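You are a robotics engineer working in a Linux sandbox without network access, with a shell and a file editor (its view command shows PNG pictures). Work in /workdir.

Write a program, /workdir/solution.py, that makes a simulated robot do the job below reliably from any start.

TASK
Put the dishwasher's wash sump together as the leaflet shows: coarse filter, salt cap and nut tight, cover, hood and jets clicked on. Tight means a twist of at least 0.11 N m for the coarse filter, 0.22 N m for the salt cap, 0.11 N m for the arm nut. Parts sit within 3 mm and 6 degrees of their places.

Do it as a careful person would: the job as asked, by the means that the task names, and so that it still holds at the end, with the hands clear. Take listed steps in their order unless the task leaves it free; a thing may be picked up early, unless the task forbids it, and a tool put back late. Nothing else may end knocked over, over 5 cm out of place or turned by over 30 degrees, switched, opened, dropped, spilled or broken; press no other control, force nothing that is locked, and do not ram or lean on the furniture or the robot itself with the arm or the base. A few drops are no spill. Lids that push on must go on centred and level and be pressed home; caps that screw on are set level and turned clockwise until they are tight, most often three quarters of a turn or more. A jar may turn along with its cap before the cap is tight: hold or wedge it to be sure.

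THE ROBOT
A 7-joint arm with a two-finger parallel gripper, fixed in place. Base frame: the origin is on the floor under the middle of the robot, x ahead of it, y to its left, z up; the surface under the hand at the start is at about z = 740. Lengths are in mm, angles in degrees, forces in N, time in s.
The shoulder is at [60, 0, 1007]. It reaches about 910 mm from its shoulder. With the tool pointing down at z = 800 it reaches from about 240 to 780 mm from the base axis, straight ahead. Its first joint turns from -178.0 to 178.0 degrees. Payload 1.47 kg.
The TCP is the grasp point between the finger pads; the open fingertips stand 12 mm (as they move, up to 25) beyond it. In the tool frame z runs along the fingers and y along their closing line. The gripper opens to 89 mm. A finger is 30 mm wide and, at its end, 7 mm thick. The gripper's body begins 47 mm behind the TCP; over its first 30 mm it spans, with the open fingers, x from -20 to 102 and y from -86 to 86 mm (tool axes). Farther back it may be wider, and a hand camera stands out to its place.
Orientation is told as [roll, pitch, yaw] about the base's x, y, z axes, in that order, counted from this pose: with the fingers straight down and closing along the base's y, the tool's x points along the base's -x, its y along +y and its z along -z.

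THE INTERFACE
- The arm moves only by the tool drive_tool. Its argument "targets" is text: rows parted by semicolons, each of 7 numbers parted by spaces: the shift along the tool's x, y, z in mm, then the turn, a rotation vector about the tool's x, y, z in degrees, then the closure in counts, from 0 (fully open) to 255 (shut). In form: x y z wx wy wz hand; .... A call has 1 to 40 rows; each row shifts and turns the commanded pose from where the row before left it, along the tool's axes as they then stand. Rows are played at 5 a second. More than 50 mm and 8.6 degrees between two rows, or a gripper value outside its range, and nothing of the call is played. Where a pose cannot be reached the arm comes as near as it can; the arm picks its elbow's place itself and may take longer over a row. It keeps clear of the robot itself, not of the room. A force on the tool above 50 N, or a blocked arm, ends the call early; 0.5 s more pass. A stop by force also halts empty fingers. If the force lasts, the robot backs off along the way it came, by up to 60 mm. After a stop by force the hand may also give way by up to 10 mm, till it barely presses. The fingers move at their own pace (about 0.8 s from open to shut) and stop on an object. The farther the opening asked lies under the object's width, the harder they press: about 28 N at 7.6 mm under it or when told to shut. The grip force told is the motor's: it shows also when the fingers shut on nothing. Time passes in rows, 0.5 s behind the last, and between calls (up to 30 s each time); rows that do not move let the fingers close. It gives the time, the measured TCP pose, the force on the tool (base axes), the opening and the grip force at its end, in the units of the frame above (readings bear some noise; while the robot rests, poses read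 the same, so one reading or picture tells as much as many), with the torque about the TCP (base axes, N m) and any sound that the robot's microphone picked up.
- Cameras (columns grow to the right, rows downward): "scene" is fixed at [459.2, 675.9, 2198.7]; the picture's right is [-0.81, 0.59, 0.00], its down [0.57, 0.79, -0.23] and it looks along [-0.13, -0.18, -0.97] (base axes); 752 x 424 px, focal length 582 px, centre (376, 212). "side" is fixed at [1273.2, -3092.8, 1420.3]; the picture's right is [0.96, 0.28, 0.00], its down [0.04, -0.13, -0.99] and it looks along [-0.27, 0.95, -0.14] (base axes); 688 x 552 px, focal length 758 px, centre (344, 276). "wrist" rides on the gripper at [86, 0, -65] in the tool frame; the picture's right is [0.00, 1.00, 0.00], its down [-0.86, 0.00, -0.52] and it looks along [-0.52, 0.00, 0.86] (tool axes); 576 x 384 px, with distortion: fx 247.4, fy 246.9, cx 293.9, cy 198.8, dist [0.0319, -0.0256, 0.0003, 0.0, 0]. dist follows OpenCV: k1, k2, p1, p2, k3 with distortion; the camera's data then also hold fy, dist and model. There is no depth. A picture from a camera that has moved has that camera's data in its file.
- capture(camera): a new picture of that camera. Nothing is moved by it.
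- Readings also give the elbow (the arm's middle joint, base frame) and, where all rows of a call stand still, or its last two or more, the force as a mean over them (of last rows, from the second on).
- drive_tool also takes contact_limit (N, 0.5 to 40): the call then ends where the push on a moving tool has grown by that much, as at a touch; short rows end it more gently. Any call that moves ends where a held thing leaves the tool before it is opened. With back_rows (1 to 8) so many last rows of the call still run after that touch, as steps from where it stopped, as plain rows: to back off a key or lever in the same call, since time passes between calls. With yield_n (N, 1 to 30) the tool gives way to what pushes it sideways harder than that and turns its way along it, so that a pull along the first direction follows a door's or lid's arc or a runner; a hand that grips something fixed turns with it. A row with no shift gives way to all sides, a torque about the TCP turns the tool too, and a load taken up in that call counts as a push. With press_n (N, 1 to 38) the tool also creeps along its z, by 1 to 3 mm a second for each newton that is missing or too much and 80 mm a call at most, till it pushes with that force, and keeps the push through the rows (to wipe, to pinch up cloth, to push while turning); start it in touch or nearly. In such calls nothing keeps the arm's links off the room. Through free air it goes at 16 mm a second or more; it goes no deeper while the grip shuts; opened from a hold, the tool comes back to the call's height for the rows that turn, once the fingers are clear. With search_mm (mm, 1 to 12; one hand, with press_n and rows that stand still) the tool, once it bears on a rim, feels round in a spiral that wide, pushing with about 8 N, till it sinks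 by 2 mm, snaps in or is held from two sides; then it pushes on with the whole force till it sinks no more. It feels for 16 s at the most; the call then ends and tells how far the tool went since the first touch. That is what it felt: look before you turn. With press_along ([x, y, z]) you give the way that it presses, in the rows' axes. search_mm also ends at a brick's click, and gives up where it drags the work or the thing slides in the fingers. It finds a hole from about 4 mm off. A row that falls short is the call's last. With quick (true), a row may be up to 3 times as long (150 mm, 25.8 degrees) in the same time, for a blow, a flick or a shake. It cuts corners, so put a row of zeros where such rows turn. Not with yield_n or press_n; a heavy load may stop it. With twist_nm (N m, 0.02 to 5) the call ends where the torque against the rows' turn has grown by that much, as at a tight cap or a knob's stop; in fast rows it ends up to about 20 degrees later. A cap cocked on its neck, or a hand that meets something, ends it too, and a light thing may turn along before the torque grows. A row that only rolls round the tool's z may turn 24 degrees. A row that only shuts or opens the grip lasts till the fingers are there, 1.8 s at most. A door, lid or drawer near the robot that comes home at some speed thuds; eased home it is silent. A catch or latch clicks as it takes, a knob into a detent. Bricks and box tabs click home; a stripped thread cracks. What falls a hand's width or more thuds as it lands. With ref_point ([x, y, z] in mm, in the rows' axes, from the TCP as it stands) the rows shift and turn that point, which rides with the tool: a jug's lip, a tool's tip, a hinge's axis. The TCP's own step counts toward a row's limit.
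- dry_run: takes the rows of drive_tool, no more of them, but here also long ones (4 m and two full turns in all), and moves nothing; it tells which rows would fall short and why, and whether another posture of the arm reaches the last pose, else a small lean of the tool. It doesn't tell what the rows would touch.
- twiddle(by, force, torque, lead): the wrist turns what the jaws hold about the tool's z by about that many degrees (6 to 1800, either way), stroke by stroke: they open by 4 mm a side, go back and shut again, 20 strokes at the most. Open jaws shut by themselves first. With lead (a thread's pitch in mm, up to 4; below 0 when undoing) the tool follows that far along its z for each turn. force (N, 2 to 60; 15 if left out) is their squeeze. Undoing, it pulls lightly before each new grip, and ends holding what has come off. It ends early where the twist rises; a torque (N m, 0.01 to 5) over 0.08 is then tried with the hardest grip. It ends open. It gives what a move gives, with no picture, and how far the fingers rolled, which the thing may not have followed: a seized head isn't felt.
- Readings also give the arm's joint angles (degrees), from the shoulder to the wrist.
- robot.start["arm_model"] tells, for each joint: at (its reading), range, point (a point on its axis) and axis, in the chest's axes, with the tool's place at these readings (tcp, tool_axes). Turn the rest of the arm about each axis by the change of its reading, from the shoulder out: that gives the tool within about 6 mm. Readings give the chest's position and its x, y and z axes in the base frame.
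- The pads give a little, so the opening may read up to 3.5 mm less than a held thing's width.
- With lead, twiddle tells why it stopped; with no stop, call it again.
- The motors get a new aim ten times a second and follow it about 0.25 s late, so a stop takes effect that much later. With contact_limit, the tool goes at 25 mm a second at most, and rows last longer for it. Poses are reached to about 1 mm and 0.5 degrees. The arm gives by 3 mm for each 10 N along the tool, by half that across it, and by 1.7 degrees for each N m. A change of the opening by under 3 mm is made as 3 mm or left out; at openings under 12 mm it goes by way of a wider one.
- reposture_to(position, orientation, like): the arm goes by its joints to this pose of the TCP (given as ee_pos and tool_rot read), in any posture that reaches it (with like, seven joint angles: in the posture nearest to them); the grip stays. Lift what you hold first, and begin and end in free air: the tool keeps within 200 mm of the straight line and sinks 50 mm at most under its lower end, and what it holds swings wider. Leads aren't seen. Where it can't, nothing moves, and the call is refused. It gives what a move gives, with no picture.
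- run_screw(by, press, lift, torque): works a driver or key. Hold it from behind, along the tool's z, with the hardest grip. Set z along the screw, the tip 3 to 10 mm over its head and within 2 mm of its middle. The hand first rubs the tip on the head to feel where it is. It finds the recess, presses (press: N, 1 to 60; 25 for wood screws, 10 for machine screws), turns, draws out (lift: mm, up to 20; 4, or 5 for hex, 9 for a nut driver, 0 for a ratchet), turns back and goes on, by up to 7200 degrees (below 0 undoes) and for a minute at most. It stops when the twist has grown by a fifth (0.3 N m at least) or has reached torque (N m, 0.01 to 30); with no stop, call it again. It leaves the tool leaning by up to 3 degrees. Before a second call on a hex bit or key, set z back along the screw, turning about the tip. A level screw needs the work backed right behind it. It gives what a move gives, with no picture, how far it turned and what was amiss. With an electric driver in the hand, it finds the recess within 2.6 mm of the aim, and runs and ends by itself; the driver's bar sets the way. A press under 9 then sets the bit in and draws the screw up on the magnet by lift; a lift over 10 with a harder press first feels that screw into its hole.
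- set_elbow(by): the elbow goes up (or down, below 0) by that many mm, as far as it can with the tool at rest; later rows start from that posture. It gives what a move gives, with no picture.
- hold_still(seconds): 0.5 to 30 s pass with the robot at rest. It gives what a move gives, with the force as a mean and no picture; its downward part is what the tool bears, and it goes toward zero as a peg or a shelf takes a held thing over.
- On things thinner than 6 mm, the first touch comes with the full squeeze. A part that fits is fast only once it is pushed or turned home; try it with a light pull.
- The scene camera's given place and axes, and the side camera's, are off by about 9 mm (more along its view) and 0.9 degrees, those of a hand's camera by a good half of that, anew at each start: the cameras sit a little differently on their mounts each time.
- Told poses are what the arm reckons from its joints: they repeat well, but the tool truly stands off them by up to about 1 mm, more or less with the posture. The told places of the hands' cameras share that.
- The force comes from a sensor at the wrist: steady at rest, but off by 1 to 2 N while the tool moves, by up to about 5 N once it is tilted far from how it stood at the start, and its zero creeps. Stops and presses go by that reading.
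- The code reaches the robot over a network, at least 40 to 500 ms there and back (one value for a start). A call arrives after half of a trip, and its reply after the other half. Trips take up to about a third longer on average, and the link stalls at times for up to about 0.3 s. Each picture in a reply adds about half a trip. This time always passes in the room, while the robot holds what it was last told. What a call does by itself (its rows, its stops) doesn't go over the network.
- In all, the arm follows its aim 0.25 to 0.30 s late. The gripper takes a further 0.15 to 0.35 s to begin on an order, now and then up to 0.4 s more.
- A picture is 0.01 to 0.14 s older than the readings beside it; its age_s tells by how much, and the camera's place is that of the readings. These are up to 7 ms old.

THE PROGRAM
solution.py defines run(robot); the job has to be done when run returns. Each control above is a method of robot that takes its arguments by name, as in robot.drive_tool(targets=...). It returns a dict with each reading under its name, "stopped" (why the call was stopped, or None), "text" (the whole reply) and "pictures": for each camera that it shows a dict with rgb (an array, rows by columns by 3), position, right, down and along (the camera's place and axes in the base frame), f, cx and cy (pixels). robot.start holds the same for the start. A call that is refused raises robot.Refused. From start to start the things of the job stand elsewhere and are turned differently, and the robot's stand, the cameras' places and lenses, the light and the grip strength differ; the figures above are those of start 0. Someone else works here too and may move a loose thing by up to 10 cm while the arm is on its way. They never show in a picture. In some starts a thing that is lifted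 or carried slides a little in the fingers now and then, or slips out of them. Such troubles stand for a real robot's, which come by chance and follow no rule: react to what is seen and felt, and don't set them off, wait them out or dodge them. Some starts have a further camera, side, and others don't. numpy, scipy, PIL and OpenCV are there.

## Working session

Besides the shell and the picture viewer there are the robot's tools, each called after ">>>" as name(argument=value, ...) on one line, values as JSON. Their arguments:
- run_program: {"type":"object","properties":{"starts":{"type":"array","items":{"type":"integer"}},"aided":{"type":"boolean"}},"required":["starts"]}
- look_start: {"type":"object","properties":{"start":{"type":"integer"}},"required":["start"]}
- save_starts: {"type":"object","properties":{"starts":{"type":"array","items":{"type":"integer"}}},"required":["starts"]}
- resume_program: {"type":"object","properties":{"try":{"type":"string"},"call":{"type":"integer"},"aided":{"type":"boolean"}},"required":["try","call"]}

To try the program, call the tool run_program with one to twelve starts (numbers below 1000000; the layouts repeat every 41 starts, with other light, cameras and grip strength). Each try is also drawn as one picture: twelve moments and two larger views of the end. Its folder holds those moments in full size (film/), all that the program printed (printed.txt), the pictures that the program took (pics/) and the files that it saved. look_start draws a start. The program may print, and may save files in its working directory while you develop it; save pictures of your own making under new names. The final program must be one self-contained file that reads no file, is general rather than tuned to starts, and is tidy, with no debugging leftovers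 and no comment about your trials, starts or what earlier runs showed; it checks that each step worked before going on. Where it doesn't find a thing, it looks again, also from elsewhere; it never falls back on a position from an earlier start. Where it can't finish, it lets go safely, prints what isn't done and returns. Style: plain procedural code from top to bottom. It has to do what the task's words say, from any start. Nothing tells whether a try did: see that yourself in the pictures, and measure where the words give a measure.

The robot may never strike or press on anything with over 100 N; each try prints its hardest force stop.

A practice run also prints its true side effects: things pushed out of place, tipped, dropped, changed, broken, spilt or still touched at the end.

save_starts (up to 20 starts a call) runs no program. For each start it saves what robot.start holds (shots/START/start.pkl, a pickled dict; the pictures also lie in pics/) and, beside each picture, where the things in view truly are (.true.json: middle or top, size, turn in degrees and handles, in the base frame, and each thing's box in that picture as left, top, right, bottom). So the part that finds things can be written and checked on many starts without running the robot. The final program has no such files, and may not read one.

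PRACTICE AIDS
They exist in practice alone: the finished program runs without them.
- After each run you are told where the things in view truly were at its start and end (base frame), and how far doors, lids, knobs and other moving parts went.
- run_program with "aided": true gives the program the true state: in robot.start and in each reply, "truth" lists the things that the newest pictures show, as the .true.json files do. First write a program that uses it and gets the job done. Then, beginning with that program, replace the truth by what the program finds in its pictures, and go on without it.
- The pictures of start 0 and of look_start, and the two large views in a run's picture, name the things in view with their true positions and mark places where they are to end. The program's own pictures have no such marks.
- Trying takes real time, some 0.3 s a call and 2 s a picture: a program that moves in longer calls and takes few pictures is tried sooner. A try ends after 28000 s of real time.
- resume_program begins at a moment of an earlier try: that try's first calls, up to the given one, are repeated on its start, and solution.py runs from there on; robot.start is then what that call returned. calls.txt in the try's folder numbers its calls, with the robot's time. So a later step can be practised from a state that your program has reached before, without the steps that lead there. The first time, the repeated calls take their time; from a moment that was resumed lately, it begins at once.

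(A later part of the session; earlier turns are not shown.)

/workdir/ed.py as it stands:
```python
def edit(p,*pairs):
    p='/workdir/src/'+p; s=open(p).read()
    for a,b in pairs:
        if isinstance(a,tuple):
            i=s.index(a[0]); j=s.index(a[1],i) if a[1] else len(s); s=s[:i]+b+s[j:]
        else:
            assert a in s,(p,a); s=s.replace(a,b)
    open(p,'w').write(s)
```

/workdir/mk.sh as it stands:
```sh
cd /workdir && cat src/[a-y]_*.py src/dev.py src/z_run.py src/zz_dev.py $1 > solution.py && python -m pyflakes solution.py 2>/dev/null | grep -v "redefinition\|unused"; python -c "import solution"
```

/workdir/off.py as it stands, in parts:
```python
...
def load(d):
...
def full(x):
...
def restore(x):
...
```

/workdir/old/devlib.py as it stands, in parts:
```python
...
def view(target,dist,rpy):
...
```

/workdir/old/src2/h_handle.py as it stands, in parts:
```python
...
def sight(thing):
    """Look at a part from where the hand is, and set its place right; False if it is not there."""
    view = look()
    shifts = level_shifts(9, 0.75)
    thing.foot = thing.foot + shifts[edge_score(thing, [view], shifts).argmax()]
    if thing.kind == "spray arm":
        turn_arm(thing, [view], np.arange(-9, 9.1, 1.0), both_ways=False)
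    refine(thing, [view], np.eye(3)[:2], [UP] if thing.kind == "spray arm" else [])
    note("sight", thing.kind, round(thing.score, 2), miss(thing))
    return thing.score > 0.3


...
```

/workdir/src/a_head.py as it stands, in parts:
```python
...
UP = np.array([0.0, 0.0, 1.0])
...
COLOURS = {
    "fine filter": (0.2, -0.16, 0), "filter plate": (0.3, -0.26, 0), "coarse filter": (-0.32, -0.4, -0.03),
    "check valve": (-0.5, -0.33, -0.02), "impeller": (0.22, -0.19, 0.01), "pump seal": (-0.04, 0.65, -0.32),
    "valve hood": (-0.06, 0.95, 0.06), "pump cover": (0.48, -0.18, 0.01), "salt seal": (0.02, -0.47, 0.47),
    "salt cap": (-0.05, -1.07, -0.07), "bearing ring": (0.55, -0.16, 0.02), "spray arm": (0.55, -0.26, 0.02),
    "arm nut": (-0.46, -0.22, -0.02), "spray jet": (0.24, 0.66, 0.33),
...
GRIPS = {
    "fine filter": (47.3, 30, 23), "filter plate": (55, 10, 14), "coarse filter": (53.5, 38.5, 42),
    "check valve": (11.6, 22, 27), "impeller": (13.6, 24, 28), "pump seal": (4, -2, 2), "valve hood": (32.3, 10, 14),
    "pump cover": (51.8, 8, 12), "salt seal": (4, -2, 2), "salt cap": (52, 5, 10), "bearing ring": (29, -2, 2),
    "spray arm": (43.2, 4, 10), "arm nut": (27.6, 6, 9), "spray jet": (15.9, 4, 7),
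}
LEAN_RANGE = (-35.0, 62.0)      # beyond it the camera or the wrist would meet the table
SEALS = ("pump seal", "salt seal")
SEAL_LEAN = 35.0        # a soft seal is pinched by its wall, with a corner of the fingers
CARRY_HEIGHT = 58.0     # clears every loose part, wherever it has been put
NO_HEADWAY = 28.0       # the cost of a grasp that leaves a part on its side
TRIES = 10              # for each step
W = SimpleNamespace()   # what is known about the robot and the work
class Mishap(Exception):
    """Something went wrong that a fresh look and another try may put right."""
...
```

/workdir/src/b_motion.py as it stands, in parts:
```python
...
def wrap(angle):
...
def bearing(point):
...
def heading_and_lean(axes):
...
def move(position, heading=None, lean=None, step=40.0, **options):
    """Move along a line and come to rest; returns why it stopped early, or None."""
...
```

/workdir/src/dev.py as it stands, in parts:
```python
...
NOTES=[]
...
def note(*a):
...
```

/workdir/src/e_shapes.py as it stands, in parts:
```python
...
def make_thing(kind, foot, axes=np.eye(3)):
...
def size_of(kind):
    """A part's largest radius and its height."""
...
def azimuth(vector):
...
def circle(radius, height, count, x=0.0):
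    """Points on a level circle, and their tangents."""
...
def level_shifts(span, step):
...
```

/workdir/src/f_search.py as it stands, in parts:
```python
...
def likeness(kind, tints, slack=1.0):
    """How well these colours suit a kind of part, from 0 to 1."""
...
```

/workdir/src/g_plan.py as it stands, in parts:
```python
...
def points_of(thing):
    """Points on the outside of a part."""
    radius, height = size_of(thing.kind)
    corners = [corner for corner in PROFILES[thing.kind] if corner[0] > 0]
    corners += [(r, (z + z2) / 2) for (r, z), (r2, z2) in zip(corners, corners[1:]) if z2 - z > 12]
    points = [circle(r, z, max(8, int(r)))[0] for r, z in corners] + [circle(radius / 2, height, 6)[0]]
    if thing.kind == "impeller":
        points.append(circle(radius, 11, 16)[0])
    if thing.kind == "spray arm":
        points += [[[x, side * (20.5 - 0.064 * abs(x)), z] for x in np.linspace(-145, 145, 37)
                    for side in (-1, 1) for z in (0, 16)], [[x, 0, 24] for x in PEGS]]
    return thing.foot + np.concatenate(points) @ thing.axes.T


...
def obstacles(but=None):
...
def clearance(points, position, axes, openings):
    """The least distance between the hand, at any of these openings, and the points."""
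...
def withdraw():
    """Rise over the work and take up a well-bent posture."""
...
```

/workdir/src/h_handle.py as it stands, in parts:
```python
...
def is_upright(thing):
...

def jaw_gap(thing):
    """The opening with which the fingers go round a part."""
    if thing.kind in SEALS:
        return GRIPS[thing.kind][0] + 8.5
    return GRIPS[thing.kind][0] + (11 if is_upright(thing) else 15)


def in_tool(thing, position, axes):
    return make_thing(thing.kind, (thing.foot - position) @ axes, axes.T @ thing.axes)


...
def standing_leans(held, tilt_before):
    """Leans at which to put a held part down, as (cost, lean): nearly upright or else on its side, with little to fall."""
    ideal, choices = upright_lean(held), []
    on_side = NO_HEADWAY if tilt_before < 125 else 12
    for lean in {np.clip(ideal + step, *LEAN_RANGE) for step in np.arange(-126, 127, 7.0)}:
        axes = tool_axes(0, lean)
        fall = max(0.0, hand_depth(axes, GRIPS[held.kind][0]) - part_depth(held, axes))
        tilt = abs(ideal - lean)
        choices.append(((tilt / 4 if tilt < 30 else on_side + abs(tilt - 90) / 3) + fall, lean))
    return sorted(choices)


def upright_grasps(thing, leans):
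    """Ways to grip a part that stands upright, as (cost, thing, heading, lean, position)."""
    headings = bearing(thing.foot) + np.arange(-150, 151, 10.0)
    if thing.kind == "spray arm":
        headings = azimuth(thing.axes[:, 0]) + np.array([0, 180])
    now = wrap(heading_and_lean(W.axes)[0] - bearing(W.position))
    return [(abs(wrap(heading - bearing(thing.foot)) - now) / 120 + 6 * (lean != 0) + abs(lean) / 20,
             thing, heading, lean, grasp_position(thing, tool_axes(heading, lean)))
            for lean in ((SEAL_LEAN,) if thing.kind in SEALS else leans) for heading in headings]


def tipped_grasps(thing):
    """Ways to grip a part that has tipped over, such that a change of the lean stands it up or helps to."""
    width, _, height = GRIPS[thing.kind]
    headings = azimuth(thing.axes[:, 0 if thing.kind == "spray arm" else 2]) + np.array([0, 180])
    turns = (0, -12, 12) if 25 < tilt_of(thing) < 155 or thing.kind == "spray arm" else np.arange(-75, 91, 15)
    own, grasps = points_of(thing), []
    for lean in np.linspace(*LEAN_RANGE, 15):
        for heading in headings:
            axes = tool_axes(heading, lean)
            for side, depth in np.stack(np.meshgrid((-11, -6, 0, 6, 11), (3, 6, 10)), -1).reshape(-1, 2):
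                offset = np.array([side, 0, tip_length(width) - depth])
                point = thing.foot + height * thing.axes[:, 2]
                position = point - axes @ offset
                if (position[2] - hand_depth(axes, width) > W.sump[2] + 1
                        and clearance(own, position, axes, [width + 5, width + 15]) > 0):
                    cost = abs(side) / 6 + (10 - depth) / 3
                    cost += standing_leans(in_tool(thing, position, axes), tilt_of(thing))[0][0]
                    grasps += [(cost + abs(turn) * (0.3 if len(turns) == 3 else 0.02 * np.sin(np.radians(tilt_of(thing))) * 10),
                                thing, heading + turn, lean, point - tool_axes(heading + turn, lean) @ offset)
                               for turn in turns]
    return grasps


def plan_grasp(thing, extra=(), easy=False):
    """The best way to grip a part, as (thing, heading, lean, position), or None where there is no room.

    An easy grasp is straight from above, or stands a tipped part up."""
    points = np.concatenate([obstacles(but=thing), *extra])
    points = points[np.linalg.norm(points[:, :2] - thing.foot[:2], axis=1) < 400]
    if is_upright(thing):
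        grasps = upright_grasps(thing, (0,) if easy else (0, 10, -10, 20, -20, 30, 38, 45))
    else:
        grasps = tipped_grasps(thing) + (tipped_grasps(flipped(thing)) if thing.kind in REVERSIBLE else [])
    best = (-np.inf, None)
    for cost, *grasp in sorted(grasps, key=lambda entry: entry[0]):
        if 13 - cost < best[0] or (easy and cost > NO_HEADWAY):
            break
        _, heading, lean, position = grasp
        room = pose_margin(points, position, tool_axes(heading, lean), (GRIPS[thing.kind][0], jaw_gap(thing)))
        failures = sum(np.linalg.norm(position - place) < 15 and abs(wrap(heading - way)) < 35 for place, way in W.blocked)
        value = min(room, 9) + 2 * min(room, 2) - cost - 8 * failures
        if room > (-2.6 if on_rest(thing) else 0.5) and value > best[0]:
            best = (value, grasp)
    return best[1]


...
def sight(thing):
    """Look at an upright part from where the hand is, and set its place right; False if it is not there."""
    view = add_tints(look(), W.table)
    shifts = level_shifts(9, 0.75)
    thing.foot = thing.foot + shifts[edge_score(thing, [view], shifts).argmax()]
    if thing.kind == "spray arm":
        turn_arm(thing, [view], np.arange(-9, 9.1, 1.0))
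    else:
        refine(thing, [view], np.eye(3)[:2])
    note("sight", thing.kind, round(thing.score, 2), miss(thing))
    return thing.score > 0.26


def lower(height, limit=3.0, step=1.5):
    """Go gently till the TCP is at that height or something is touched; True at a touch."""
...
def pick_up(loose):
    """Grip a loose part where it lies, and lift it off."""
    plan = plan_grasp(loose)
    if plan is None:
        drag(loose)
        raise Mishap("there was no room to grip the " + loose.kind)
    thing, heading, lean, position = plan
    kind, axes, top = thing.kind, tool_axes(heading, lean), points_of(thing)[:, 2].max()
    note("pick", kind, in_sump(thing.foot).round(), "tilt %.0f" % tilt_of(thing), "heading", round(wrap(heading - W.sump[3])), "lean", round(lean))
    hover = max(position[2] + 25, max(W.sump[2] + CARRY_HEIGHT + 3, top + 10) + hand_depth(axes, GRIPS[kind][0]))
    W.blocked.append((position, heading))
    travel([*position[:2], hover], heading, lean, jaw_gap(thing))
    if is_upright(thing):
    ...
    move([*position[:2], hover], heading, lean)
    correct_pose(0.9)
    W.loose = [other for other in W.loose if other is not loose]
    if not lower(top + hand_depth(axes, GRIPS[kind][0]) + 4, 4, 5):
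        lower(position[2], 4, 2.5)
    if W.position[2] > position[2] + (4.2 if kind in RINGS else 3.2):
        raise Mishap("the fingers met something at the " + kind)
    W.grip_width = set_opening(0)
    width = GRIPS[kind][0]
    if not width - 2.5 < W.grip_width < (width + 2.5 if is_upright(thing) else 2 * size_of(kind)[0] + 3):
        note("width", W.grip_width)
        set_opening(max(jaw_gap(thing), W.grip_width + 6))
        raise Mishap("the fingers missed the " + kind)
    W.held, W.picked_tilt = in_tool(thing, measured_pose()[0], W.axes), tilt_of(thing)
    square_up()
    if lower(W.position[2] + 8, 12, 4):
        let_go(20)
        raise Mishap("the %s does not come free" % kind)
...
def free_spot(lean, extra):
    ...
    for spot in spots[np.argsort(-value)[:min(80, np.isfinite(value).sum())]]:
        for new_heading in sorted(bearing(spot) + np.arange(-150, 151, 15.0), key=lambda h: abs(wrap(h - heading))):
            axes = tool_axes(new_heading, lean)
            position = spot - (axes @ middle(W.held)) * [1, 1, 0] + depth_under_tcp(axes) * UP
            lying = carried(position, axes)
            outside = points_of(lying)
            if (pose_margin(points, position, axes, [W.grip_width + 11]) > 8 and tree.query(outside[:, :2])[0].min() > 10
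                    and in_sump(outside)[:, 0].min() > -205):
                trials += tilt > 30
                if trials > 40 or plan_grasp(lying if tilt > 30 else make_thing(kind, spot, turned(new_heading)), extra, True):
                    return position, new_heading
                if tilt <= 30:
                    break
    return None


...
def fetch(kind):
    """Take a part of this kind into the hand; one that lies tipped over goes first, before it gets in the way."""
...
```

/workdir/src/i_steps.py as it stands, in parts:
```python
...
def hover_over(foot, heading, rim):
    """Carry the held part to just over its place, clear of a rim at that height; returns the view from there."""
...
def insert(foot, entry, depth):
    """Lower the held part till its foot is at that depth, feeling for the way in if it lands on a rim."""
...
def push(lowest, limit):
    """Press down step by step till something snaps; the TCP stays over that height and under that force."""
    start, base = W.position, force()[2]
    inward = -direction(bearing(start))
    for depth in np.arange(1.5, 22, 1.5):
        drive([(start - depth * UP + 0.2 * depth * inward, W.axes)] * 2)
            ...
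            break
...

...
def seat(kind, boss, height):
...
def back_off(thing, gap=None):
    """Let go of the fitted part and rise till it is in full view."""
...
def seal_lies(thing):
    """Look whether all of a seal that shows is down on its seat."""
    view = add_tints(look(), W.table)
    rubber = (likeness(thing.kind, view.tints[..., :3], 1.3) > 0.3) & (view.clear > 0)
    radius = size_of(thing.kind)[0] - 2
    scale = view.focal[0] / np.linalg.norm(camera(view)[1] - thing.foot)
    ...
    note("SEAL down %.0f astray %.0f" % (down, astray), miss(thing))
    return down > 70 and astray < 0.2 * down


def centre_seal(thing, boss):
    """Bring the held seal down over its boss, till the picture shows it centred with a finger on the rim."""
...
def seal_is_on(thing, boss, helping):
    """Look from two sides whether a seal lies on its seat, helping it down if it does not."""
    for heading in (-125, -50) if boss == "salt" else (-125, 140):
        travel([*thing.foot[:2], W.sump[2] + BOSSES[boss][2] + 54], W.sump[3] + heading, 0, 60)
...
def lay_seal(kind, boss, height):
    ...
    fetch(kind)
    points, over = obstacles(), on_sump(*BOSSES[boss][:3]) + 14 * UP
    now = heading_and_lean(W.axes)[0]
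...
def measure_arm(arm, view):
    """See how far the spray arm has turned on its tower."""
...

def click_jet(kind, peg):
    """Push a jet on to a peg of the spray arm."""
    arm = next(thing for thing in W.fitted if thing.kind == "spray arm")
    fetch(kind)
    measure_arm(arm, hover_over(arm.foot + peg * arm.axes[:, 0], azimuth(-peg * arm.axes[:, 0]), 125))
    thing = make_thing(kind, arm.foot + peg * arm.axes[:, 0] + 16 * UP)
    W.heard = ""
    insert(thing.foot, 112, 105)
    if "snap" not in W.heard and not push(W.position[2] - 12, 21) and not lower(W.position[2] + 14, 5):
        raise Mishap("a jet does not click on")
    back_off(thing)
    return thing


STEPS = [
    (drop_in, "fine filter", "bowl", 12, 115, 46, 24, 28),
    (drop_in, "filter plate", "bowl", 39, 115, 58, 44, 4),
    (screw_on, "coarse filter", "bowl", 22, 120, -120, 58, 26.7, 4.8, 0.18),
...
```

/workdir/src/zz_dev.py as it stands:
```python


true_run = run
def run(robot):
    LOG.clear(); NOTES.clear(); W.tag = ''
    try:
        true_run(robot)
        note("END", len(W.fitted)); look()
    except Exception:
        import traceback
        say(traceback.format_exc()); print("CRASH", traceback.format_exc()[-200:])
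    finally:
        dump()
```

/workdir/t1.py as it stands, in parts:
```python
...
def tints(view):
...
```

```bash
cd /workdir; cat > x2.py <<'EOF'
from ed import edit
edit('a_head.py', ('''SEALS = ("pump seal", "salt seal")
SEAL_LEAN = 35.0        # a soft seal is pinched by its wall, with a corner of the fingers
''', '''SEALS = {"pump seal": -115.0, "salt seal": 95.0}    # with the heading on the sump at which each is laid
SEAL_LEAN = 35.0        # a soft seal is pinched by its wall, with a corner of the fingers
'''), ('"impeller": (13.6, 24, 28)', '"impeller": (13.6, 24, 5)'))
edit('g_plan.py', ("points.append(circle(radius, 11, 16)[0])", "points.append(circle(16, 14, 16)[0])"))
edit('h_handle.py',
 (("def jaw_gap(thing):", "def in_tool"), '''def grip_width(thing):
    """What the fingers hold; an impeller that has tipped over is taken by its disc."""
    return 2 * size_of(thing.kind)[0] if thing.kind == "impeller" and not is_upright(thing) else GRIPS[thing.kind][0]


def jaw_gap(thing):
    """The opening with which the fingers go round a part."""
    if thing.kind in SEALS:
        return grip_width(thing) + 8.5
    return grip_width(thing) + (11 if is_upright(thing) else 15)


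'''),
 ("    now = wrap(heading_and_lean(W.axes)[0] - bearing(W.position))\n    return [(abs(wrap(heading - bearing(thing.foot)) - now) / 120 + 6 * (lean != 0) + abs(lean) / 20,",
  "    swing, weight = wrap(heading_and_lean(W.axes)[0] - bearing(W.position)), 1 / 120\n    if thing.kind in SEALS:\n        swing, weight = SEALS[thing.kind], 1 / 25\n    return [(weight * abs(wrap(heading - bearing(thing.foot)) - swing) + 6 * (lean != 0) + abs(lean) / 20,"),
 ("    width, _, height = GRIPS[thing.kind]\n    headings = azimuth(thing.axes[:, 0 if", "    width, height = grip_width(thing), GRIPS[thing.kind][2]\n    headings = azimuth(thing.axes[:, 0 if"),
 ("and clearance(own, position, axes, [width + 5, width + 15]) > 0):", "and all(clearance(own, position + rise * UP, axes, [gap]) > 0\n                                for rise, gap in ((0, width + 5), (0, width + 13), (10, width + 13), (20, width + 13)))):"),
 ("(GRIPS[thing.kind][0], jaw_gap(thing))", "(grip_width(thing), jaw_gap(thing))"),
 ("    width = GRIPS[kind][0]\n    if not width - 2.5 <", "    width = grip_width(thing)\n    if not GRIPS[kind][0] - 2.5 <"),
 ("    shifts = level_shifts(9, 0.75)\n", "    shifts = level_shifts(18, 0.75)\n"),
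 ("return thing.score > 0.26", "return thing.score > 0.3"),
 ("        choices.append(((tilt / 4 if tilt < 30 else", "        choices.append(((tilt / 4 if tilt < RIGHTING else"),
 ("trials += tilt > 30", "trials += tilt >= RIGHTING"), ("lying if tilt > 30 else", "lying if tilt >= RIGHTING else"), ("if tilt <= 30:", "if tilt < RIGHTING:"),
 ('''    """Grip a loose part where it lies, and lift it off."""
''', '''    """Grip a loose part where it lies, and lift it off."""
    if abs(W.reading["joint angles"][2]) > 35:
        withdraw()
'''),
)
edit('a_head.py', ("NO_HEADWAY =", "RIGHTING = 30.0         # a part that is let go at a smaller tilt falls back on its foot\nNO_HEADWAY ="))
edit('i_steps.py',
 ("    rubber = (likeness(thing.kind, view.tints[..., :3], 1.3) > 0.3) & (view.clear > 0)\n",
  "    _, warmth, green = COLOURS[thing.kind]\n    rubber = (view.tints[..., 2] / green > 0.45) & (view.tints[..., 1] * warmth > 0)\n"),
 ("(-125, -50) if boss == \"salt\"", "(-85, -125, -50) if boss == \"salt\""),
 (("    points, over = obstacles(), on_sump", "    centre_seal(thing, boss)"), "    hover_over(thing.foot, W.sump[3] + SEALS[kind], 46)\n"),
 (("def click_jet(", "STEPS = ["), '''def click_jet(kind, peg):
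    """Push a jet on to a peg of the spray arm; one that has not snapped is tried with a light pull."""
    arm = next(thing for thing in W.fitted if thing.kind == "spray arm")
    fetch(kind)
    for _ in range(3):
        measure_arm(arm, hover_over(arm.foot + peg * arm.axes[:, 0], azimuth(-peg * arm.axes[:, 0]), 125))
        thing = make_thing(kind, arm.foot + peg * arm.axes[:, 0] + 16 * UP)
        W.heard = ""
        insert(thing.foot, 112, 105)
        if "snap" in W.heard or push(W.position[2] - 12, 20) or lower(W.position[2] + 20, 5):
            back_off(thing)
            return thing
        note("JET AGAIN")
    raise Mishap("a jet does not click on")


'''),
 ("for depth in np.arange(1.5, 22, 1.5):", "for depth in np.arange(1.5, 27, 1.5):"),
)
EOF
python x2.py; grep -n "SEALS" src/*.py | grep -v " in SEALS" | cut -c1-140
cat > x2.py <<'EOF'
from off import *
import glob
for d in sorted(glob.glob('runs/031_start*')):
    L=load(d); out=[]
    for x in L:
        if x.tag.endswith('seal_lies'):
            restore(x); v=full(x); kind=x.tag[:9]; globals()['look']=lambda: v
            NOTES.clear(); seal_lies(seat(kind,kind[:4],22 if kind[0]=='p' else 26)); n=NOTES[-1].split(); out.append('%s:%s/%s/%s'%(kind[0],n[3],n[5],n[-1]))
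    print(d[-7:],*out)
EOF
timeout 300 python x2.py
```

```text
src/a_head.py:72:SEALS = {"pump seal": -115.0, "salt seal": 95.0}    # with the heading on the sump at which each is laid
src/h_handle.py:65:        swing, weight = SEALS[thing.kind], 1 / 25
src/i_steps.py:245:    hover_over(thing.foot, W.sump[3] + SEALS[kind], 46)Traceback (most recent call last):
  File "/workdir/x2.py", line 8, in <module>
    NOTES.clear(); seal_lies(seat(kind,kind[:4],22 if kind[0]=='p' else 26)); n=NOTES[-1].split(); out.append('%s:%s/%s/%s'%(kind[0],n[3],n[5],n[-1]))
                   ~~~~~~~~~^^^^^^^^^^^^^^^^^^^^^^^^^^^^^^^^^^^^^^^^^^^^^^^^
  File "<string>", line 1746, in seal_lies
  File "<string>", line 17, in look
AttributeError: 'types.SimpleNamespace' object has no attribute 'robot'
```

```bash
cd /workdir; sed -i "s/globals()\['look'\]=lambda: v/import off; off.look=lambda: v/" x2.py; timeout 300 python x2.py
```

```text
_start0 p:560/0/t0 s:233/295/t17 s:251/279/t16 s:284/311/t16 s:491/0/t0
start11 p:532/0/t0 s:329/218/t12 s:499/2/t0
start20 p:512/0/t0 s:524/371/t17 s:517/371/t16 s:446/312/t16 s:434/322/t21 s:514/389/t21 s:525/365/t18 s:403/314/t18 s:440/92/t14
start21 p:531/0/t0 s:521/264/t15 s:463/0/t0
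start22 p:541/0/t0 s:481/0/t0
start23 p:544/0/t0 s:306/260/t19 s:500/0/t0
start24 p:557/0/t0 s:491/3/t0 s:500/1/t0
start25 p:556/0/t0 s:302/304/t16 s:314/274/t15 s:268/290/t15 s:511/0/t0
start26 p:561/9/t0 s:498/0/t0
start27 p:529/0/t0 s:494/1/t0 s:486/0/t0 s:478/0/t0 s:472/2/t0
start28 p:540/0/t0 s:499/0/t0 s:491/0/t0 s:439/0/t0
start29 p:539/0/t0 s:258/293/t17 s:270/266/t16 s:356/257/t16 s:495/0/t0
```

```bash
cd /workdir; cat > x2.py <<'EOF'
from ed import edit
edit('i_steps.py', ("return down > 70 and astray < 0.2 * down", "return down > 250 and astray < 0.08 * down"), ("(-85, -125, -50) if", "(-65, -120, -45) if"))
EOF
python x2.py; cat > e31.py <<'EOF'

STEPS = [STEPS[5], STEPS[8]]
true_centre = centre_seal
def centre_seal(thing, boss):
    true_centre(thing, boss)
    bias = 0.6 * (int(abs(sum(W.robot.start["joint angles"])) * 10) % 2)
    note("BIAS", bias)
    if bias:
        low = W.position[2]
        move(W.position + 2 * UP); move(W.position + bias * W.axes[:, 1]); move([*W.position[:2], low], step=2)
EOF
sh mk.sh e31.py
```

```text
(no output)
```

>>> run_program(starts=[0,1,2,3,4,20,21,23,24,25,26,29], aided=true)

```text
start 0: the program ran to its end; ended at 210 s after 120 calls; force stops 0; side effects: none; picture: runs/032_start0/film.png
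truly, at the start (base frame, mm): fine filter middle [147.0, 696.0, 763.0], turned -27.0 degrees; filter plate middle [34.0, 564.0, 749.0], turned 130.0 degrees; pump impeller middle [377.0, 557.0, 757.0], turned 38.0 degrees; pump seal middle [518.0, 267.0, 751.0], turned -51.0 degrees; check valve middle [414.0, 356.0, 756.0], turned -11.0 degrees; salt seal middle [452.0, 213.0, 751.0], turned -51.0 degrees; bearing ring middle [394.0, 166.0, 751.0], turned -51.0 degrees; spray arm middle [228.0, 336.0, 752.0], turned -44.0 degrees; coarse filter middle [239.0, 670.0, 764.0], turned -100.0 degrees; pump cover middle [163.0, 588.0, 753.0], turned -156.0 degrees; valve hood middle [366.0, 311.0, 754.0], turned -21.0 degrees; salt cap middle [507.0, 415.0, 750.0], turned -49.0 degrees; arm nut middle [478.0, 338.0, 749.0], turned -85.0 degrees; spray jet middle [232.0, 419.0, 748.0], turned -170.0 degrees; spray jet middle [231.0, 265.0, 748.0], turned -151.0 degrees; spray jet middle [489.0, 161.0, 748.0], turned -172.0 degrees
truly, at the end (base frame, mm): fine filter middle [147.0, 696.0, 763.0], turned -27.0 degrees; filter plate middle [34.0, 564.0, 749.0], turned 130.0 degrees; pump impeller middle [377.0, 557.0, 757.0], turned 38.0 degrees; pump seal middle [302.0, 418.0, 764.0], turned -45.0 degrees; check valve middle [414.0, 356.0, 756.0], turned -11.0 degrees; salt seal middle [393.0, 442.0, 768.0], turned 26.0 degrees; bearing ring middle [393.0, 165.0, 751.0], turned -51.0 degrees; spray arm middle [228.0, 336.0, 752.0], turned -44.0 degrees; coarse filter middle [239.0, 670.0, 764.0], turned -100.0 degrees; pump cover middle [163.0, 588.0, 753.0], turned -156.0 degrees; valve hood middle [366.0, 311.0, 754.0], turned -21.0 degrees; salt cap middle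 [507.0, 415.0, 750.0], turned -49.0 degrees; arm nut middle [478.0, 338.0, 749.0], turned -85.0 degrees; spray jet middle [232.0, 419.0, 748.0], turned -170.0 degrees; spray jet middle [231.0, 265.0, 748.0], turned -151.0 degrees; spray jet middle [489.0, 161.0, 748.0], turned -172.0 degrees

start 1: the program ran to its end; ended at 229 s after 138 calls; force stops 0; side effects: none; picture: runs/032_start1/film.png
truly, at the start (base frame, mm): fine filter middle [293.0, 705.0, 763.0], turned 156.0 degrees; filter plate middle [155.0, 549.0, 749.0], turned 87.0 degrees; pump impeller middle [334.0, 641.0, 757.0], turned -24.0 degrees; pump seal middle [577.0, 339.0, 751.0], turned -44.0 degrees; check valve middle [526.0, 119.0, 756.0], turned 81.0 degrees; salt seal middle [518.0, 278.0, 751.0], turned -44.0 degrees; bearing ring middle [466.0, 224.0, 751.0], turned -44.0 degrees; spray arm middle [334.0, 343.0, 752.0], turned -41.0 degrees; coarse filter middle [430.0, 597.0, 764.0], turned 24.0 degrees; pump cover middle [238.0, 652.0, 753.0], turned 52.0 degrees; valve hood middle [702.0, 355.0, 754.0], turned 69.0 degrees; salt cap middle [524.0, 513.0, 750.0], turned 124.0 degrees; arm nut middle [683.0, 252.0, 749.0], turned -104.0 degrees; spray jet middle [627.0, 260.0, 748.0], turned 141.0 degrees; spray jet middle [443.0, 168.0, 748.0], turned -161.0 degrees; ring rest middle [522.0, 281.0, 744.0], turned -44.0 degrees
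truly, at the end (base frame, mm): fine filter middle [293.0, 705.0, 763.0], turned 156.0 degrees; filter plate middle [155.0, 549.0, 749.0], turned 87.0 degrees; pump impeller middle [334.0, 641.0, 757.0], turned -24.0 degrees; pump seal middle [408.0, 383.0, 764.0], turned -9.0 degrees; check valve middle [526.0, 119.0, 756.0], turned 81.0 degrees; bearing ring middle [466.0, 224.0, 751.0], turned -44.0 degrees; spray arm middle [334.0, 343.0, 752.0], turned -41.0 degrees; coarse filter middle [430.0, 597.0, 764.0], turned 24.0 degrees; pump cover middle [238.0, 652.0, 753.0], turned 52.0 degrees; valve hood middle [702.0, 355.0, 754.0], turned 69.0 degrees; salt cap middle [524.0, 513.0, 750.0], turned 124.0 degrees; spray jet middle [443.0, 168.0, 748.0], turned -161.0 degrees; spray jet middle [175.0, 433.0, 748.0], turned 50.0 degrees; ring rest middle [521.0, 281.0, 744.0], turned -44.0 degrees

start 2: the program ran to its end; ended at 227 s after 118 calls; force stops 0; side effects: none; picture: runs/032_start2/film.png
truly, at the start (base frame, mm): fine filter middle [158.0, 590.0, 763.0], turned 118.0 degrees; filter plate middle [32.0, 567.0, 749.0], turned 31.0 degrees; pump seal middle [548.0, 368.0, 751.0], turned -41.0 degrees; check valve middle [391.0, 141.0, 756.0], turned 152.0 degrees; salt seal middle [492.0, 304.0, 751.0], turned -41.0 degrees; bearing ring middle [442.0, 248.0, 751.0], turned -41.0 degrees; spray arm middle [224.0, 369.0, 752.0], turned -44.0 degrees; coarse filter middle [226.0, 762.0, 764.0], turned -98.0 degrees; pump cover middle [278.0, 674.0, 753.0], turned -176.0 degrees; valve hood middle [392.0, 323.0, 754.0], turned -61.0 degrees; salt cap middle [645.0, 380.0, 750.0], turned 117.0 degrees; arm nut middle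 [436.0, 168.0, 749.0], turned -8.0 degrees; spray jet middle [353.0, 221.0, 748.0], turned -35.0 degrees; spray jet middle [194.0, 330.0, 748.0], turned 112.0 degrees; spray jet middle [470.0, 214.0, 748.0], turned 46.0 degrees; sump leaflet middle [515.0, 660.0, 873.0], turned -48.0 degrees
truly, at the end (base frame, mm): fine filter middle [158.0, 590.0, 763.0], turned 118.0 degrees; filter plate middle [32.0, 567.0, 749.0], turned 31.0 degrees; pump seal middle [301.0, 418.0, 764.0], turned -12.0 degrees; check valve middle [391.0, 141.0, 756.0], turned 152.0 degrees; salt seal middle [394.0, 441.0, 768.0], turned 28.0 degrees; bearing ring middle [442.0, 248.0, 751.0], turned -41.0 degrees; spray arm middle [224.0, 369.0, 752.0], turned -44.0 degrees; coarse filter middle [226.0, 762.0, 764.0], turned -98.0 degrees; pump cover middle [278.0, 674.0, 753.0], turned -176.0 degrees; valve hood middle [392.0, 323.0, 754.0], turned -61.0 degrees; salt cap middle [645.0, 380.0, 750.0], turned 117.0 degrees; arm nut middle [436.0, 168.0, 749.0], turned -8.0 degrees; spray jet middle [353.0, 221.0, 748.0], turned -35.0 degrees; spray jet middle [194.0, 330.0, 748.0], turned 112.0 degrees; spray jet middle [470.0, 214.0, 748.0], turned 46.0 degrees; ring rest middle [495.0, 308.0, 744.0], turned -41.0 degrees

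start 3: the program ran to its end; ended at 245 s after 142 calls; force stops 0; side effects: none; picture: runs/032_start3/film.png
truly, at the start (base frame, mm): fine filter middle [505.0, 311.0, 763.0], turned -55.0 degrees; filter plate middle [326.0, 304.0, 749.0], turned -65.0 degrees; pump impeller middle [432.0, 370.0, 757.0], turned -79.0 degrees; pump seal middle [590.0, -213.0, 751.0], turned -95.0 degrees; check valve middle [270.0, -271.0, 756.0], turned -31.0 degrees; salt seal middle [506.0, -206.0, 751.0], turned -95.0 degrees; bearing ring middle [431.0, -200.0, 751.0], turned -95.0 degrees; spray arm middle [286.0, 47.0, 752.0], turned -88.0 degrees; coarse filter middle [565.0, 226.0, 764.0], turned -146.0 degrees; pump cover middle [624.0, 340.0, 753.0], turned 133.0 degrees; valve hood middle [370.0, -147.0, 754.0], turned -148.0 degrees; salt cap middle [573.0, -87.0, 750.0], turned -105.0 degrees; arm nut middle [449.0, -271.0, 749.0], turned 22.0 degrees; spray jet middle [338.0, 9.0, 748.0], turned 106.0 degrees; spray jet middle [265.0, -150.0, 748.0], turned -167.0 degrees; spray jet middle [403.0, -89.0, 748.0], turned -168.0 degrees
truly, at the end (base frame, mm): fine filter middle [505.0, 311.0, 763.0], turned -55.0 degrees; filter plate middle [326.0, 304.0, 749.0], turned -65.0 degrees; pump impeller middle [432.0, 370.0, 757.0], turned -79.0 degrees; pump seal middle [409.0, 33.0, 764.0], turned -107.0 degrees; check valve middle [270.0, -271.0, 756.0], turned -31.0 degrees; salt seal middle [492.0, -16.0, 768.0], turned -64.0 degrees; bearing ring middle [432.0, -200.0, 751.0], turned -94.0 degrees; spray arm middle [286.0, 47.0, 752.0], turned -88.0 degrees; coarse filter middle [565.0, 226.0, 764.0], turned -146.0 degrees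; pump cover middle [624.0, 340.0, 753.0], turned 133.0 degrees; valve hood middle [370.0, -147.0, 754.0], turned -148.0 degrees; salt cap middle [573.0, -87.0, 750.0], turned -105.0 degrees; arm nut middle [449.0, -271.0, 749.0], turned 22.0 degrees; spray jet middle [338.0, 9.0, 748.0], turned 106.0 degrees; spray jet middle [265.0, -150.0, 748.0], turned -167.0 degrees; spray jet middle [403.0, -89.0, 748.0], turned -168.0 degrees

start 4: the program ran to its end; ended at 323 s after 171 calls; force stops 0; side effects: none; picture: runs/032_start4/film.png
truly, at the start (base frame, mm): fine filter middle [302.0, 571.0, 763.0], turned 173.0 degrees; filter plate middle [22.0, 519.0, 749.0], turned -121.0 degrees; pump impeller middle [161.0, 493.0, 757.0], turned 169.0 degrees; pump seal middle [570.0, 305.0, 751.0], turned -33.0 degrees; check valve middle [453.0, 62.0, 756.0], turned 71.0 degrees; bearing ring middle [482.0, 171.0, 751.0], turned -33.0 degrees; spray arm middle [170.0, 316.0, 752.0], turned -50.0 degrees; coarse filter middle [355.0, 493.0, 764.0], turned -76.0 degrees; pump cover middle [139.0, 601.0, 753.0], turned -67.0 degrees; valve hood middle [378.0, 218.0, 754.0], turned -113.0 degrees; salt cap middle [316.0, 158.0, 750.0], turned -28.0 degrees; arm nut middle [646.0, 263.0, 749.0], turned -130.0 degrees; spray jet middle [420.0, 292.0, 748.0], turned -7.0 degrees; spray jet middle [406.0, 145.0, 748.0], turned -98.0 degrees; sump leaflet middle [479.0, 618.0, 873.0], turned -47.0 degrees
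truly, at the end (base frame, mm): fine filter middle [302.0, 571.0, 763.0], turned 173.0 degrees; filter plate middle [22.0, 519.0, 749.0], turned -121.0 degrees; pump impeller middle [161.0, 493.0, 757.0], turned 169.0 degrees; pump seal middle [301.0, 348.0, 764.0], turned -1.0 degrees; check valve middle [453.0, 62.0, 756.0], turned 71.0 degrees; salt seal middle [393.0, 372.0, 768.0], turned -20.0 degrees; bearing ring middle [483.0, 171.0, 751.0], turned -33.0 degrees; spray arm middle [170.0, 316.0, 752.0], turned -50.0 degrees; coarse filter middle [355.0, 493.0, 764.0], turned -76.0 degrees; pump cover middle [139.0, 601.0, 753.0], turned -67.0 degrees; valve hood middle [378.0, 218.0, 754.0], turned -113.0 degrees; salt cap middle [316.0, 158.0, 750.0], turned -28.0 degrees; arm nut middle [646.0, 263.0, 749.0], turned -130.0 degrees; spray jet middle [562.0, 173.0, 748.0], turned 13.0 degrees; spray jet middle [420.0, 292.0, 748.0], turned -7.0 degrees; spray jet middle [406.0, 145.0, 748.0], turned -98.0 degrees

start 20: the program ran to its end; ended at 250 s after 154 calls; force stops 0; side effects: none; picture: runs/032_start20/film.png
truly, at the start (base frame, mm): fine filter middle [562.0, 258.0, 763.0], turned -170.0 degrees; filter plate middle [315.0, 222.0, 749.0], turned -74.0 degrees; pump impeller middle [534.0, 183.0, 757.0], turned 137.0 degrees; pump seal middle [508.0, -329.0, 751.0], turned -98.0 degrees; check valve middle [388.0, -201.0, 756.0], turned -139.0 degrees; salt seal middle [424.0, -317.0, 751.0], turned -98.0 degrees; bearing ring middle [349.0, -306.0, 751.0], turned -98.0 degrees; spray arm middle [292.0, -6.0, 752.0], turned -91.0 degrees; coarse filter middle [541.0, 112.0, 764.0], turned -85.0 degrees;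 pump cover middle [433.0, 141.0, 753.0], turned -179.0 degrees; valve hood middle [576.0, -75.0, 754.0], turned 175.0 degrees; salt cap middle [475.0, -198.0, 750.0], turned -78.0 degrees; arm nut middle [328.0, -223.0, 749.0], turned -19.0 degrees; spray jet middle [343.0, -156.0, 748.0], turned 97.0 degrees; spray jet middle [346.0, 52.0, 748.0], turned 179.0 degrees; spray jet middle [284.0, -303.0, 748.0], turned 123.0 degrees
truly, at the end (base frame, mm): fine filter middle [562.0, 258.0, 763.0], turned -170.0 degrees; filter plate middle [315.0, 222.0, 749.0], turned -74.0 degrees; pump impeller middle [534.0, 183.0, 757.0], turned 137.0 degrees; pump seal middle [409.0, -67.0, 764.0], turned -47.0 degrees; check valve middle [388.0, -201.0, 756.0], turned -139.0 degrees; salt seal middle [491.0, -115.0, 768.0], turned -17.0 degrees; bearing ring middle [350.0, -306.0, 751.0], turned -98.0 degrees; spray arm middle [292.0, -6.0, 752.0], turned -91.0 degrees; coarse filter middle [541.0, 112.0, 764.0], turned -85.0 degrees; pump cover middle [433.0, 141.0, 753.0], turned -179.0 degrees; valve hood middle [576.0, -75.0, 754.0], turned 175.0 degrees; salt cap middle [475.0, -198.0, 750.0], turned -78.0 degrees; arm nut middle [328.0, -223.0, 749.0], turned -19.0 degrees; spray jet middle [343.0, -156.0, 748.0], turned 97.0 degrees; spray jet middle [346.0, 52.0, 748.0], turned 179.0 degrees; spray jet middle [284.0, -303.0, 748.0], turned 123.0 degrees

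start 21: the program ran to its end; ended at 266 s after 169 calls; force stops 0; side effects: none; picture: runs/032_start21/film.png
truly, at the start (base frame, mm): fine filter middle [173.0, 531.0, 763.0], turned 65.0 degrees; filter plate middle [49.0, 484.0, 749.0], turned 92.0 degrees; pump impeller middle [204.0, 432.0, 757.0], turned -28.0 degrees; pump seal middle [579.0, 298.0, 751.0], turned -49.0 degrees; check valve middle [487.0, 32.0, 756.0], turned -28.0 degrees; salt seal middle [515.0, 242.0, 751.0], turned -49.0 degrees; bearing ring middle [458.0, 193.0, 751.0], turned -49.0 degrees; spray arm middle [243.0, 287.0, 752.0], turned -41.0 degrees; coarse filter middle [345.0, 551.0, 764.0], turned 161.0 degrees; pump cover middle [331.0, 743.0, 753.0], turned 14.0 degrees; valve hood middle [486.0, 118.0, 754.0], turned 144.0 degrees; salt cap middle [538.0, 362.0, 750.0], turned -147.0 degrees; arm nut middle [407.0, 95.0, 749.0], turned -79.0 degrees; spray jet middle [347.0, 126.0, 748.0], turned 102.0 degrees; spray jet middle [425.0, 144.0, 748.0], turned -143.0 degrees; spray jet middle [376.0, 154.0, 748.0], turned 43.0 degrees
truly, at the end (base frame, mm): fine filter middle [173.0, 531.0, 763.0], turned 65.0 degrees; filter plate middle [49.0, 484.0, 749.0], turned 92.0 degrees; pump impeller middle [204.0, 432.0, 757.0], turned -28.0 degrees; pump seal middle [337.0, 312.0, 764.0], turned -48.0 degrees; check valve middle [487.0, 32.0, 756.0], turned -28.0 degrees; salt seal middle [430.0, 335.0, 768.0], turned 27.0 degrees; bearing ring middle [457.0, 191.0, 751.0], turned -49.0 degrees; spray arm middle [243.0, 287.0, 752.0], turned -41.0 degrees; coarse filter middle [345.0, 551.0, 764.0], turned 161.0 degrees; valve hood middle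 [486.0, 118.0, 754.0], turned 144.0 degrees; salt cap middle [538.0, 362.0, 750.0], turned -147.0 degrees; arm nut middle [407.0, 95.0, 749.0], turned -79.0 degrees; spray jet middle [347.0, 126.0, 748.0], turned 102.0 degrees; spray jet middle [425.0, 144.0, 748.0], turned -143.0 degrees; spray jet middle [376.0, 154.0, 748.0], turned 43.0 degrees; ring rest middle [518.0, 244.0, 744.0], turned -48.0 degrees

start 23: the program ran to its end; ended at 243 s after 130 calls; force stops 0; side effects: none; picture: runs/032_start23/film.png
truly, at the start (base frame, mm): fine filter middle [284.0, 608.0, 763.0], turned 8.0 degrees; filter plate middle [11.0, 495.0, 749.0], turned -158.0 degrees; pump impeller middle [81.0, 622.0, 757.0], turned -101.0 degrees; pump seal middle [531.0, 345.0, 751.0], turned -47.0 degrees; check valve middle [399.0, 530.0, 756.0], turned -1.0 degrees; salt seal middle [469.0, 287.0, 751.0], turned -47.0 degrees; spray arm middle [160.0, 322.0, 752.0], turned -47.0 degrees; coarse filter middle [149.0, 543.0, 764.0], turned -153.0 degrees; pump cover middle [181.0, 706.0, 753.0], turned -107.0 degrees; valve hood middle [418.0, 448.0, 754.0], turned -74.0 degrees; salt cap middle [485.0, 406.0, 750.0], turned -52.0 degrees
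truly, at the end (base frame, mm): fine filter middle [284.0, 608.0, 763.0], turned 8.0 degrees; filter plate middle [11.0, 495.0, 749.0], turned -158.0 degrees; pump impeller middle [81.0, 622.0, 757.0], turned -101.0 degrees; pump seal middle [266.0, 383.0, 764.0], turned -49.0 degrees; salt seal middle [358.0, 407.0, 768.0], turned -27.0 degrees; bearing ring middle [414.0, 234.0, 751.0], turned -47.0 degrees; spray arm middle [160.0, 322.0, 752.0], turned -47.0 degrees; coarse filter middle [149.0, 543.0, 764.0], turned -153.0 degrees; pump cover middle [181.0, 706.0, 753.0], turned -107.0 degrees; valve hood middle [418.0, 448.0, 754.0], turned -74.0 degrees; salt cap middle [485.0, 406.0, 750.0], turned -52.0 degrees; arm nut middle [432.0, 183.0, 749.0], turned 59.0 degrees; spray jet middle [386.0, 165.0, 748.0], turned -69.0 degrees; spray jet middle [370.0, 265.0, 748.0], turned 85.0 degrees; spray jet middle [301.0, 217.0, 748.0], turned 55.0 degrees; ring rest middle [472.0, 289.0, 744.0], turned -47.0 degrees

start 24: the program ran to its end; ended at 237 s after 124 calls; force stops 0; side effects: none; picture: runs/032_start24/film.png
truly, at the start (base frame, mm): fine filter middle [564.0, 405.0, 763.0], turned 137.0 degrees; filter plate middle [345.0, 487.0, 749.0], turned -5.0 degrees; pump impeller middle [690.0, 503.0, 757.0], turned 31.0 degrees; pump seal middle [561.0, 6.0, 751.0], turned -105.0 degrees; check valve middle [297.0, 198.0, 756.0], turned 174.0 degrees; salt seal middle [479.0, 28.0, 751.0], turned -105.0 degrees; bearing ring middle [407.0, 48.0, 751.0], turned -105.0 degrees; spray arm middle [345.0, 270.0, 752.0], turned -90.0 degrees; coarse filter middle [570.0, 491.0, 764.0], turned 125.0 degrees; pump cover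 middle [468.0, 416.0, 753.0], turned -29.0 degrees; valve hood middle [462.0, -88.0, 754.0], turned 24.0 degrees; salt cap middle [630.0, 215.0, 750.0], turned -66.0 degrees; arm nut middle [712.0, -112.0, 749.0], turned 172.0 degrees; spray jet middle [324.0, -66.0, 748.0], turned 87.0 degrees; spray jet middle [629.0, -107.0, 748.0], turned -19.0 degrees; spray jet middle [644.0, 96.0, 748.0], turned 33.0 degrees
truly, at the end (base frame, mm): fine filter middle [564.0, 405.0, 763.0], turned 137.0 degrees; filter plate middle [345.0, 487.0, 749.0], turned -5.0 degrees; pump impeller middle [690.0, 503.0, 757.0], turned 31.0 degrees; pump seal middle [459.0, 183.0, 764.0], turned -109.0 degrees; check valve middle [297.0, 198.0, 756.0], turned 174.0 degrees; salt seal middle [540.0, 134.0, 768.0], turned -64.0 degrees; bearing ring middle [407.0, 48.0, 751.0], turned -105.0 degrees; spray arm middle [345.0, 270.0, 752.0], turned -90.0 degrees; coarse filter middle [570.0, 491.0, 764.0], turned 125.0 degrees; pump cover middle [468.0, 416.0, 753.0], turned -29.0 degrees; valve hood middle [462.0, -88.0, 754.0], turned 24.0 degrees; salt cap middle [630.0, 215.0, 750.0], turned -66.0 degrees; arm nut middle [712.0, -112.0, 749.0], turned 172.0 degrees; spray jet middle [324.0, -66.0, 748.0], turned 87.0 degrees; spray jet middle [629.0, -107.0, 748.0], turned -19.0 degrees; ring rest middle [484.0, 27.0, 744.0], turned -105.0 degrees

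start 25: the program ran to its end; ended at 223 s after 131 calls; force stops 0; side effects: none; picture: runs/032_start25/film.png
truly, at the start (base frame, mm): fine filter middle [616.0, 309.0, 763.0], turned 178.0 degrees; filter plate middle [356.0, 370.0, 749.0], turned -19.0 degrees; pump impeller middle [627.0, 229.0, 757.0], turned 158.0 degrees; pump seal middle [608.0, -136.0, 751.0], turned -88.0 degrees; check valve middle [477.0, -48.0, 756.0], turned 176.0 degrees; salt seal middle [523.0, -139.0, 751.0], turned -88.0 degrees; bearing ring middle [448.0, -142.0, 751.0], turned -88.0 degrees; spray arm middle [378.0, 103.0, 752.0], turned -85.0 degrees; coarse filter middle [524.0, 319.0, 764.0], turned -171.0 degrees; pump cover middle [633.0, 116.0, 753.0], turned -104.0 degrees; valve hood middle [605.0, -75.0, 754.0], turned -174.0 degrees; salt cap middle [642.0, 14.0, 750.0], turned -150.0 degrees; arm nut middle [528.0, -205.0, 749.0], turned -91.0 degrees; spray jet middle [587.0, -199.0, 748.0], turned 98.0 degrees; spray jet middle [422.0, -212.0, 748.0], turned -130.0 degrees; spray jet middle [317.0, 100.0, 748.0], turned -11.0 degrees
truly, at the end (base frame, mm): fine filter middle [616.0, 309.0, 763.0], turned 178.0 degrees; filter plate middle [356.0, 370.0, 749.0], turned -19.0 degrees; pump impeller middle [627.0, 229.0, 757.0], turned 158.0 degrees; pump seal middle [459.0, 83.0, 764.0], turned -45.0 degrees; check valve middle [477.0, -48.0, 756.0], turned 176.0 degrees; salt seal middle [541.0, 35.0, 768.0], turned -68.0 degrees; bearing ring middle [450.0, -142.0, 751.0], turned -88.0 degrees; spray arm middle [378.0, 103.0, 752.0], turned -85.0 degrees; coarse filter middle [524.0, 319.0, 764.0], turned -171.0 degrees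; pump cover middle [633.0, 116.0, 753.0], turned -104.0 degrees; valve hood middle [605.0, -75.0, 754.0], turned -174.0 degrees; salt cap middle [642.0, 14.0, 750.0], turned -150.0 degrees; arm nut middle [528.0, -205.0, 749.0], turned -91.0 degrees; spray jet middle [587.0, -199.0, 748.0], turned 98.0 degrees; spray jet middle [422.0, -212.0, 748.0], turned -130.0 degrees; spray jet middle [317.0, 100.0, 748.0], turned -11.0 degrees

start 26: the program ran to its end; ended at 277 s after 144 calls; force stops 0; side effects: none; picture: runs/032_start26/film.png
truly, at the start (base frame, mm): fine filter middle [324.0, 331.0, 763.0], turned -8.0 degrees; filter plate middle [349.0, 220.0, 749.0], turned -90.0 degrees; pump impeller middle [566.0, 235.0, 757.0], turned 91.0 degrees; pump seal middle [500.0, -284.0, 751.0], turned -95.0 degrees; check valve middle [250.0, -74.0, 756.0], turned -36.0 degrees; salt seal middle [415.0, -276.0, 751.0], turned -95.0 degrees; bearing ring middle [341.0, -269.0, 751.0], turned -95.0 degrees; spray arm middle [303.0, 3.0, 752.0], turned -89.0 degrees; coarse filter middle [564.0, 154.0, 764.0], turned 25.0 degrees; pump cover middle [455.0, 231.0, 753.0], turned 169.0 degrees; valve hood middle [599.0, -221.0, 754.0], turned -30.0 degrees; salt cap middle [578.0, -82.0, 750.0], turned -90.0 degrees; arm nut middle [545.0, -167.0, 749.0], turned -101.0 degrees; spray jet middle [363.0, -211.0, 748.0], turned -99.0 degrees; spray jet middle [457.0, -139.0, 748.0], turned -153.0 degrees; spray jet middle [275.0, -309.0, 748.0], turned 137.0 degrees
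truly, at the end (base frame, mm): fine filter middle [324.0, 331.0, 763.0], turned -8.0 degrees; filter plate middle [349.0, 220.0, 749.0], turned -90.0 degrees; pump impeller middle [566.0, 235.0, 757.0], turned 91.0 degrees; pump seal middle [408.0, -17.0, 764.0], turned -25.0 degrees; check valve middle [250.0, -74.0, 756.0], turned -36.0 degrees; salt seal middle [491.0, -66.0, 768.0], turned 5.0 degrees; bearing ring middle [341.0, -269.0, 751.0], turned -96.0 degrees; spray arm middle [303.0, 3.0, 752.0], turned -89.0 degrees; coarse filter middle [564.0, 154.0, 764.0], turned 25.0 degrees; pump cover middle [455.0, 231.0, 753.0], turned 169.0 degrees; valve hood middle [599.0, -221.0, 754.0], turned -30.0 degrees; salt cap middle [578.0, -82.0, 750.0], turned -90.0 degrees; arm nut middle [545.0, -167.0, 749.0], turned -101.0 degrees; spray jet middle [363.0, -211.0, 748.0], turned -99.0 degrees; spray jet middle [457.0, -139.0, 748.0], turned -153.0 degrees; spray jet middle [275.0, -309.0, 748.0], turned 137.0 degrees

start 29: the program ran to its end; ended at 245 s after 145 calls; force stops 0; side effects: none; picture: runs/032_start29/film.png
truly, at the start (base frame, mm): fine filter middle [240.0, 561.0, 763.0], turned -121.0 degrees; filter plate middle [116.0, 597.0, 749.0], turned 85.0 degrees; pump seal middle [620.0, 292.0, 751.0], turned -47.0 degrees; check valve middle [341.0, 392.0, 756.0], turned 126.0 degrees; salt seal middle [558.0, 234.0, 751.0], turned -47.0 degrees; bearing ring middle [503.0, 183.0, 751.0], turned -47.0 degrees; spray arm middle [316.0, 336.0, 752.0], turned -46.0 degrees; coarse filter middle [506.0, 513.0, 764.0], turned -113.0 degrees; salt cap middle [604.0, 405.0, 750.0], turned -59.0 degrees; arm nut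 middle [427.0, 174.0, 749.0], turned 28.0 degrees; spray jet middle [482.0, 319.0, 748.0], turned 102.0 degrees; spray jet middle [492.0, 365.0, 748.0], turned -61.0 degrees; prong tip middle [542.0, 92.0, 749.0], turned -45.0 degrees; prong tip middle [577.0, 127.0, 749.0], turned -45.0 degrees; ring rest middle [561.0, 238.0, 744.0], turned -47.0 degrees; prong tip middle [575.0, 59.0, 749.0], turned -45.0 degrees
truly, at the end (base frame, mm): fine filter middle [240.0, 561.0, 763.0], turned -121.0 degrees; filter plate middle [116.0, 597.0, 749.0], turned 85.0 degrees; pump seal middle [372.0, 418.0, 764.0], turned -3.0 degrees; check valve middle [341.0, 392.0, 756.0], turned 126.0 degrees; bearing ring middle [503.0, 183.0, 751.0], turned -47.0 degrees; spray arm middle [316.0, 336.0, 752.0], turned -46.0 degrees; coarse filter middle [506.0, 513.0, 764.0], turned -113.0 degrees; arm nut middle [427.0, 174.0, 749.0], turned 28.0 degrees; spray jet middle [482.0, 319.0, 748.0], turned 102.0 degrees; spray jet middle [492.0, 365.0, 748.0], turned -61.0 degrees; ring rest middle [561.0, 238.0, 744.0], turned -47.0 degrees; prong tip middle [542.0, 92.0, 749.0], turned -45.0 degrees; prong tip middle [577.0, 127.0, 749.0], turned -45.0 degrees
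```

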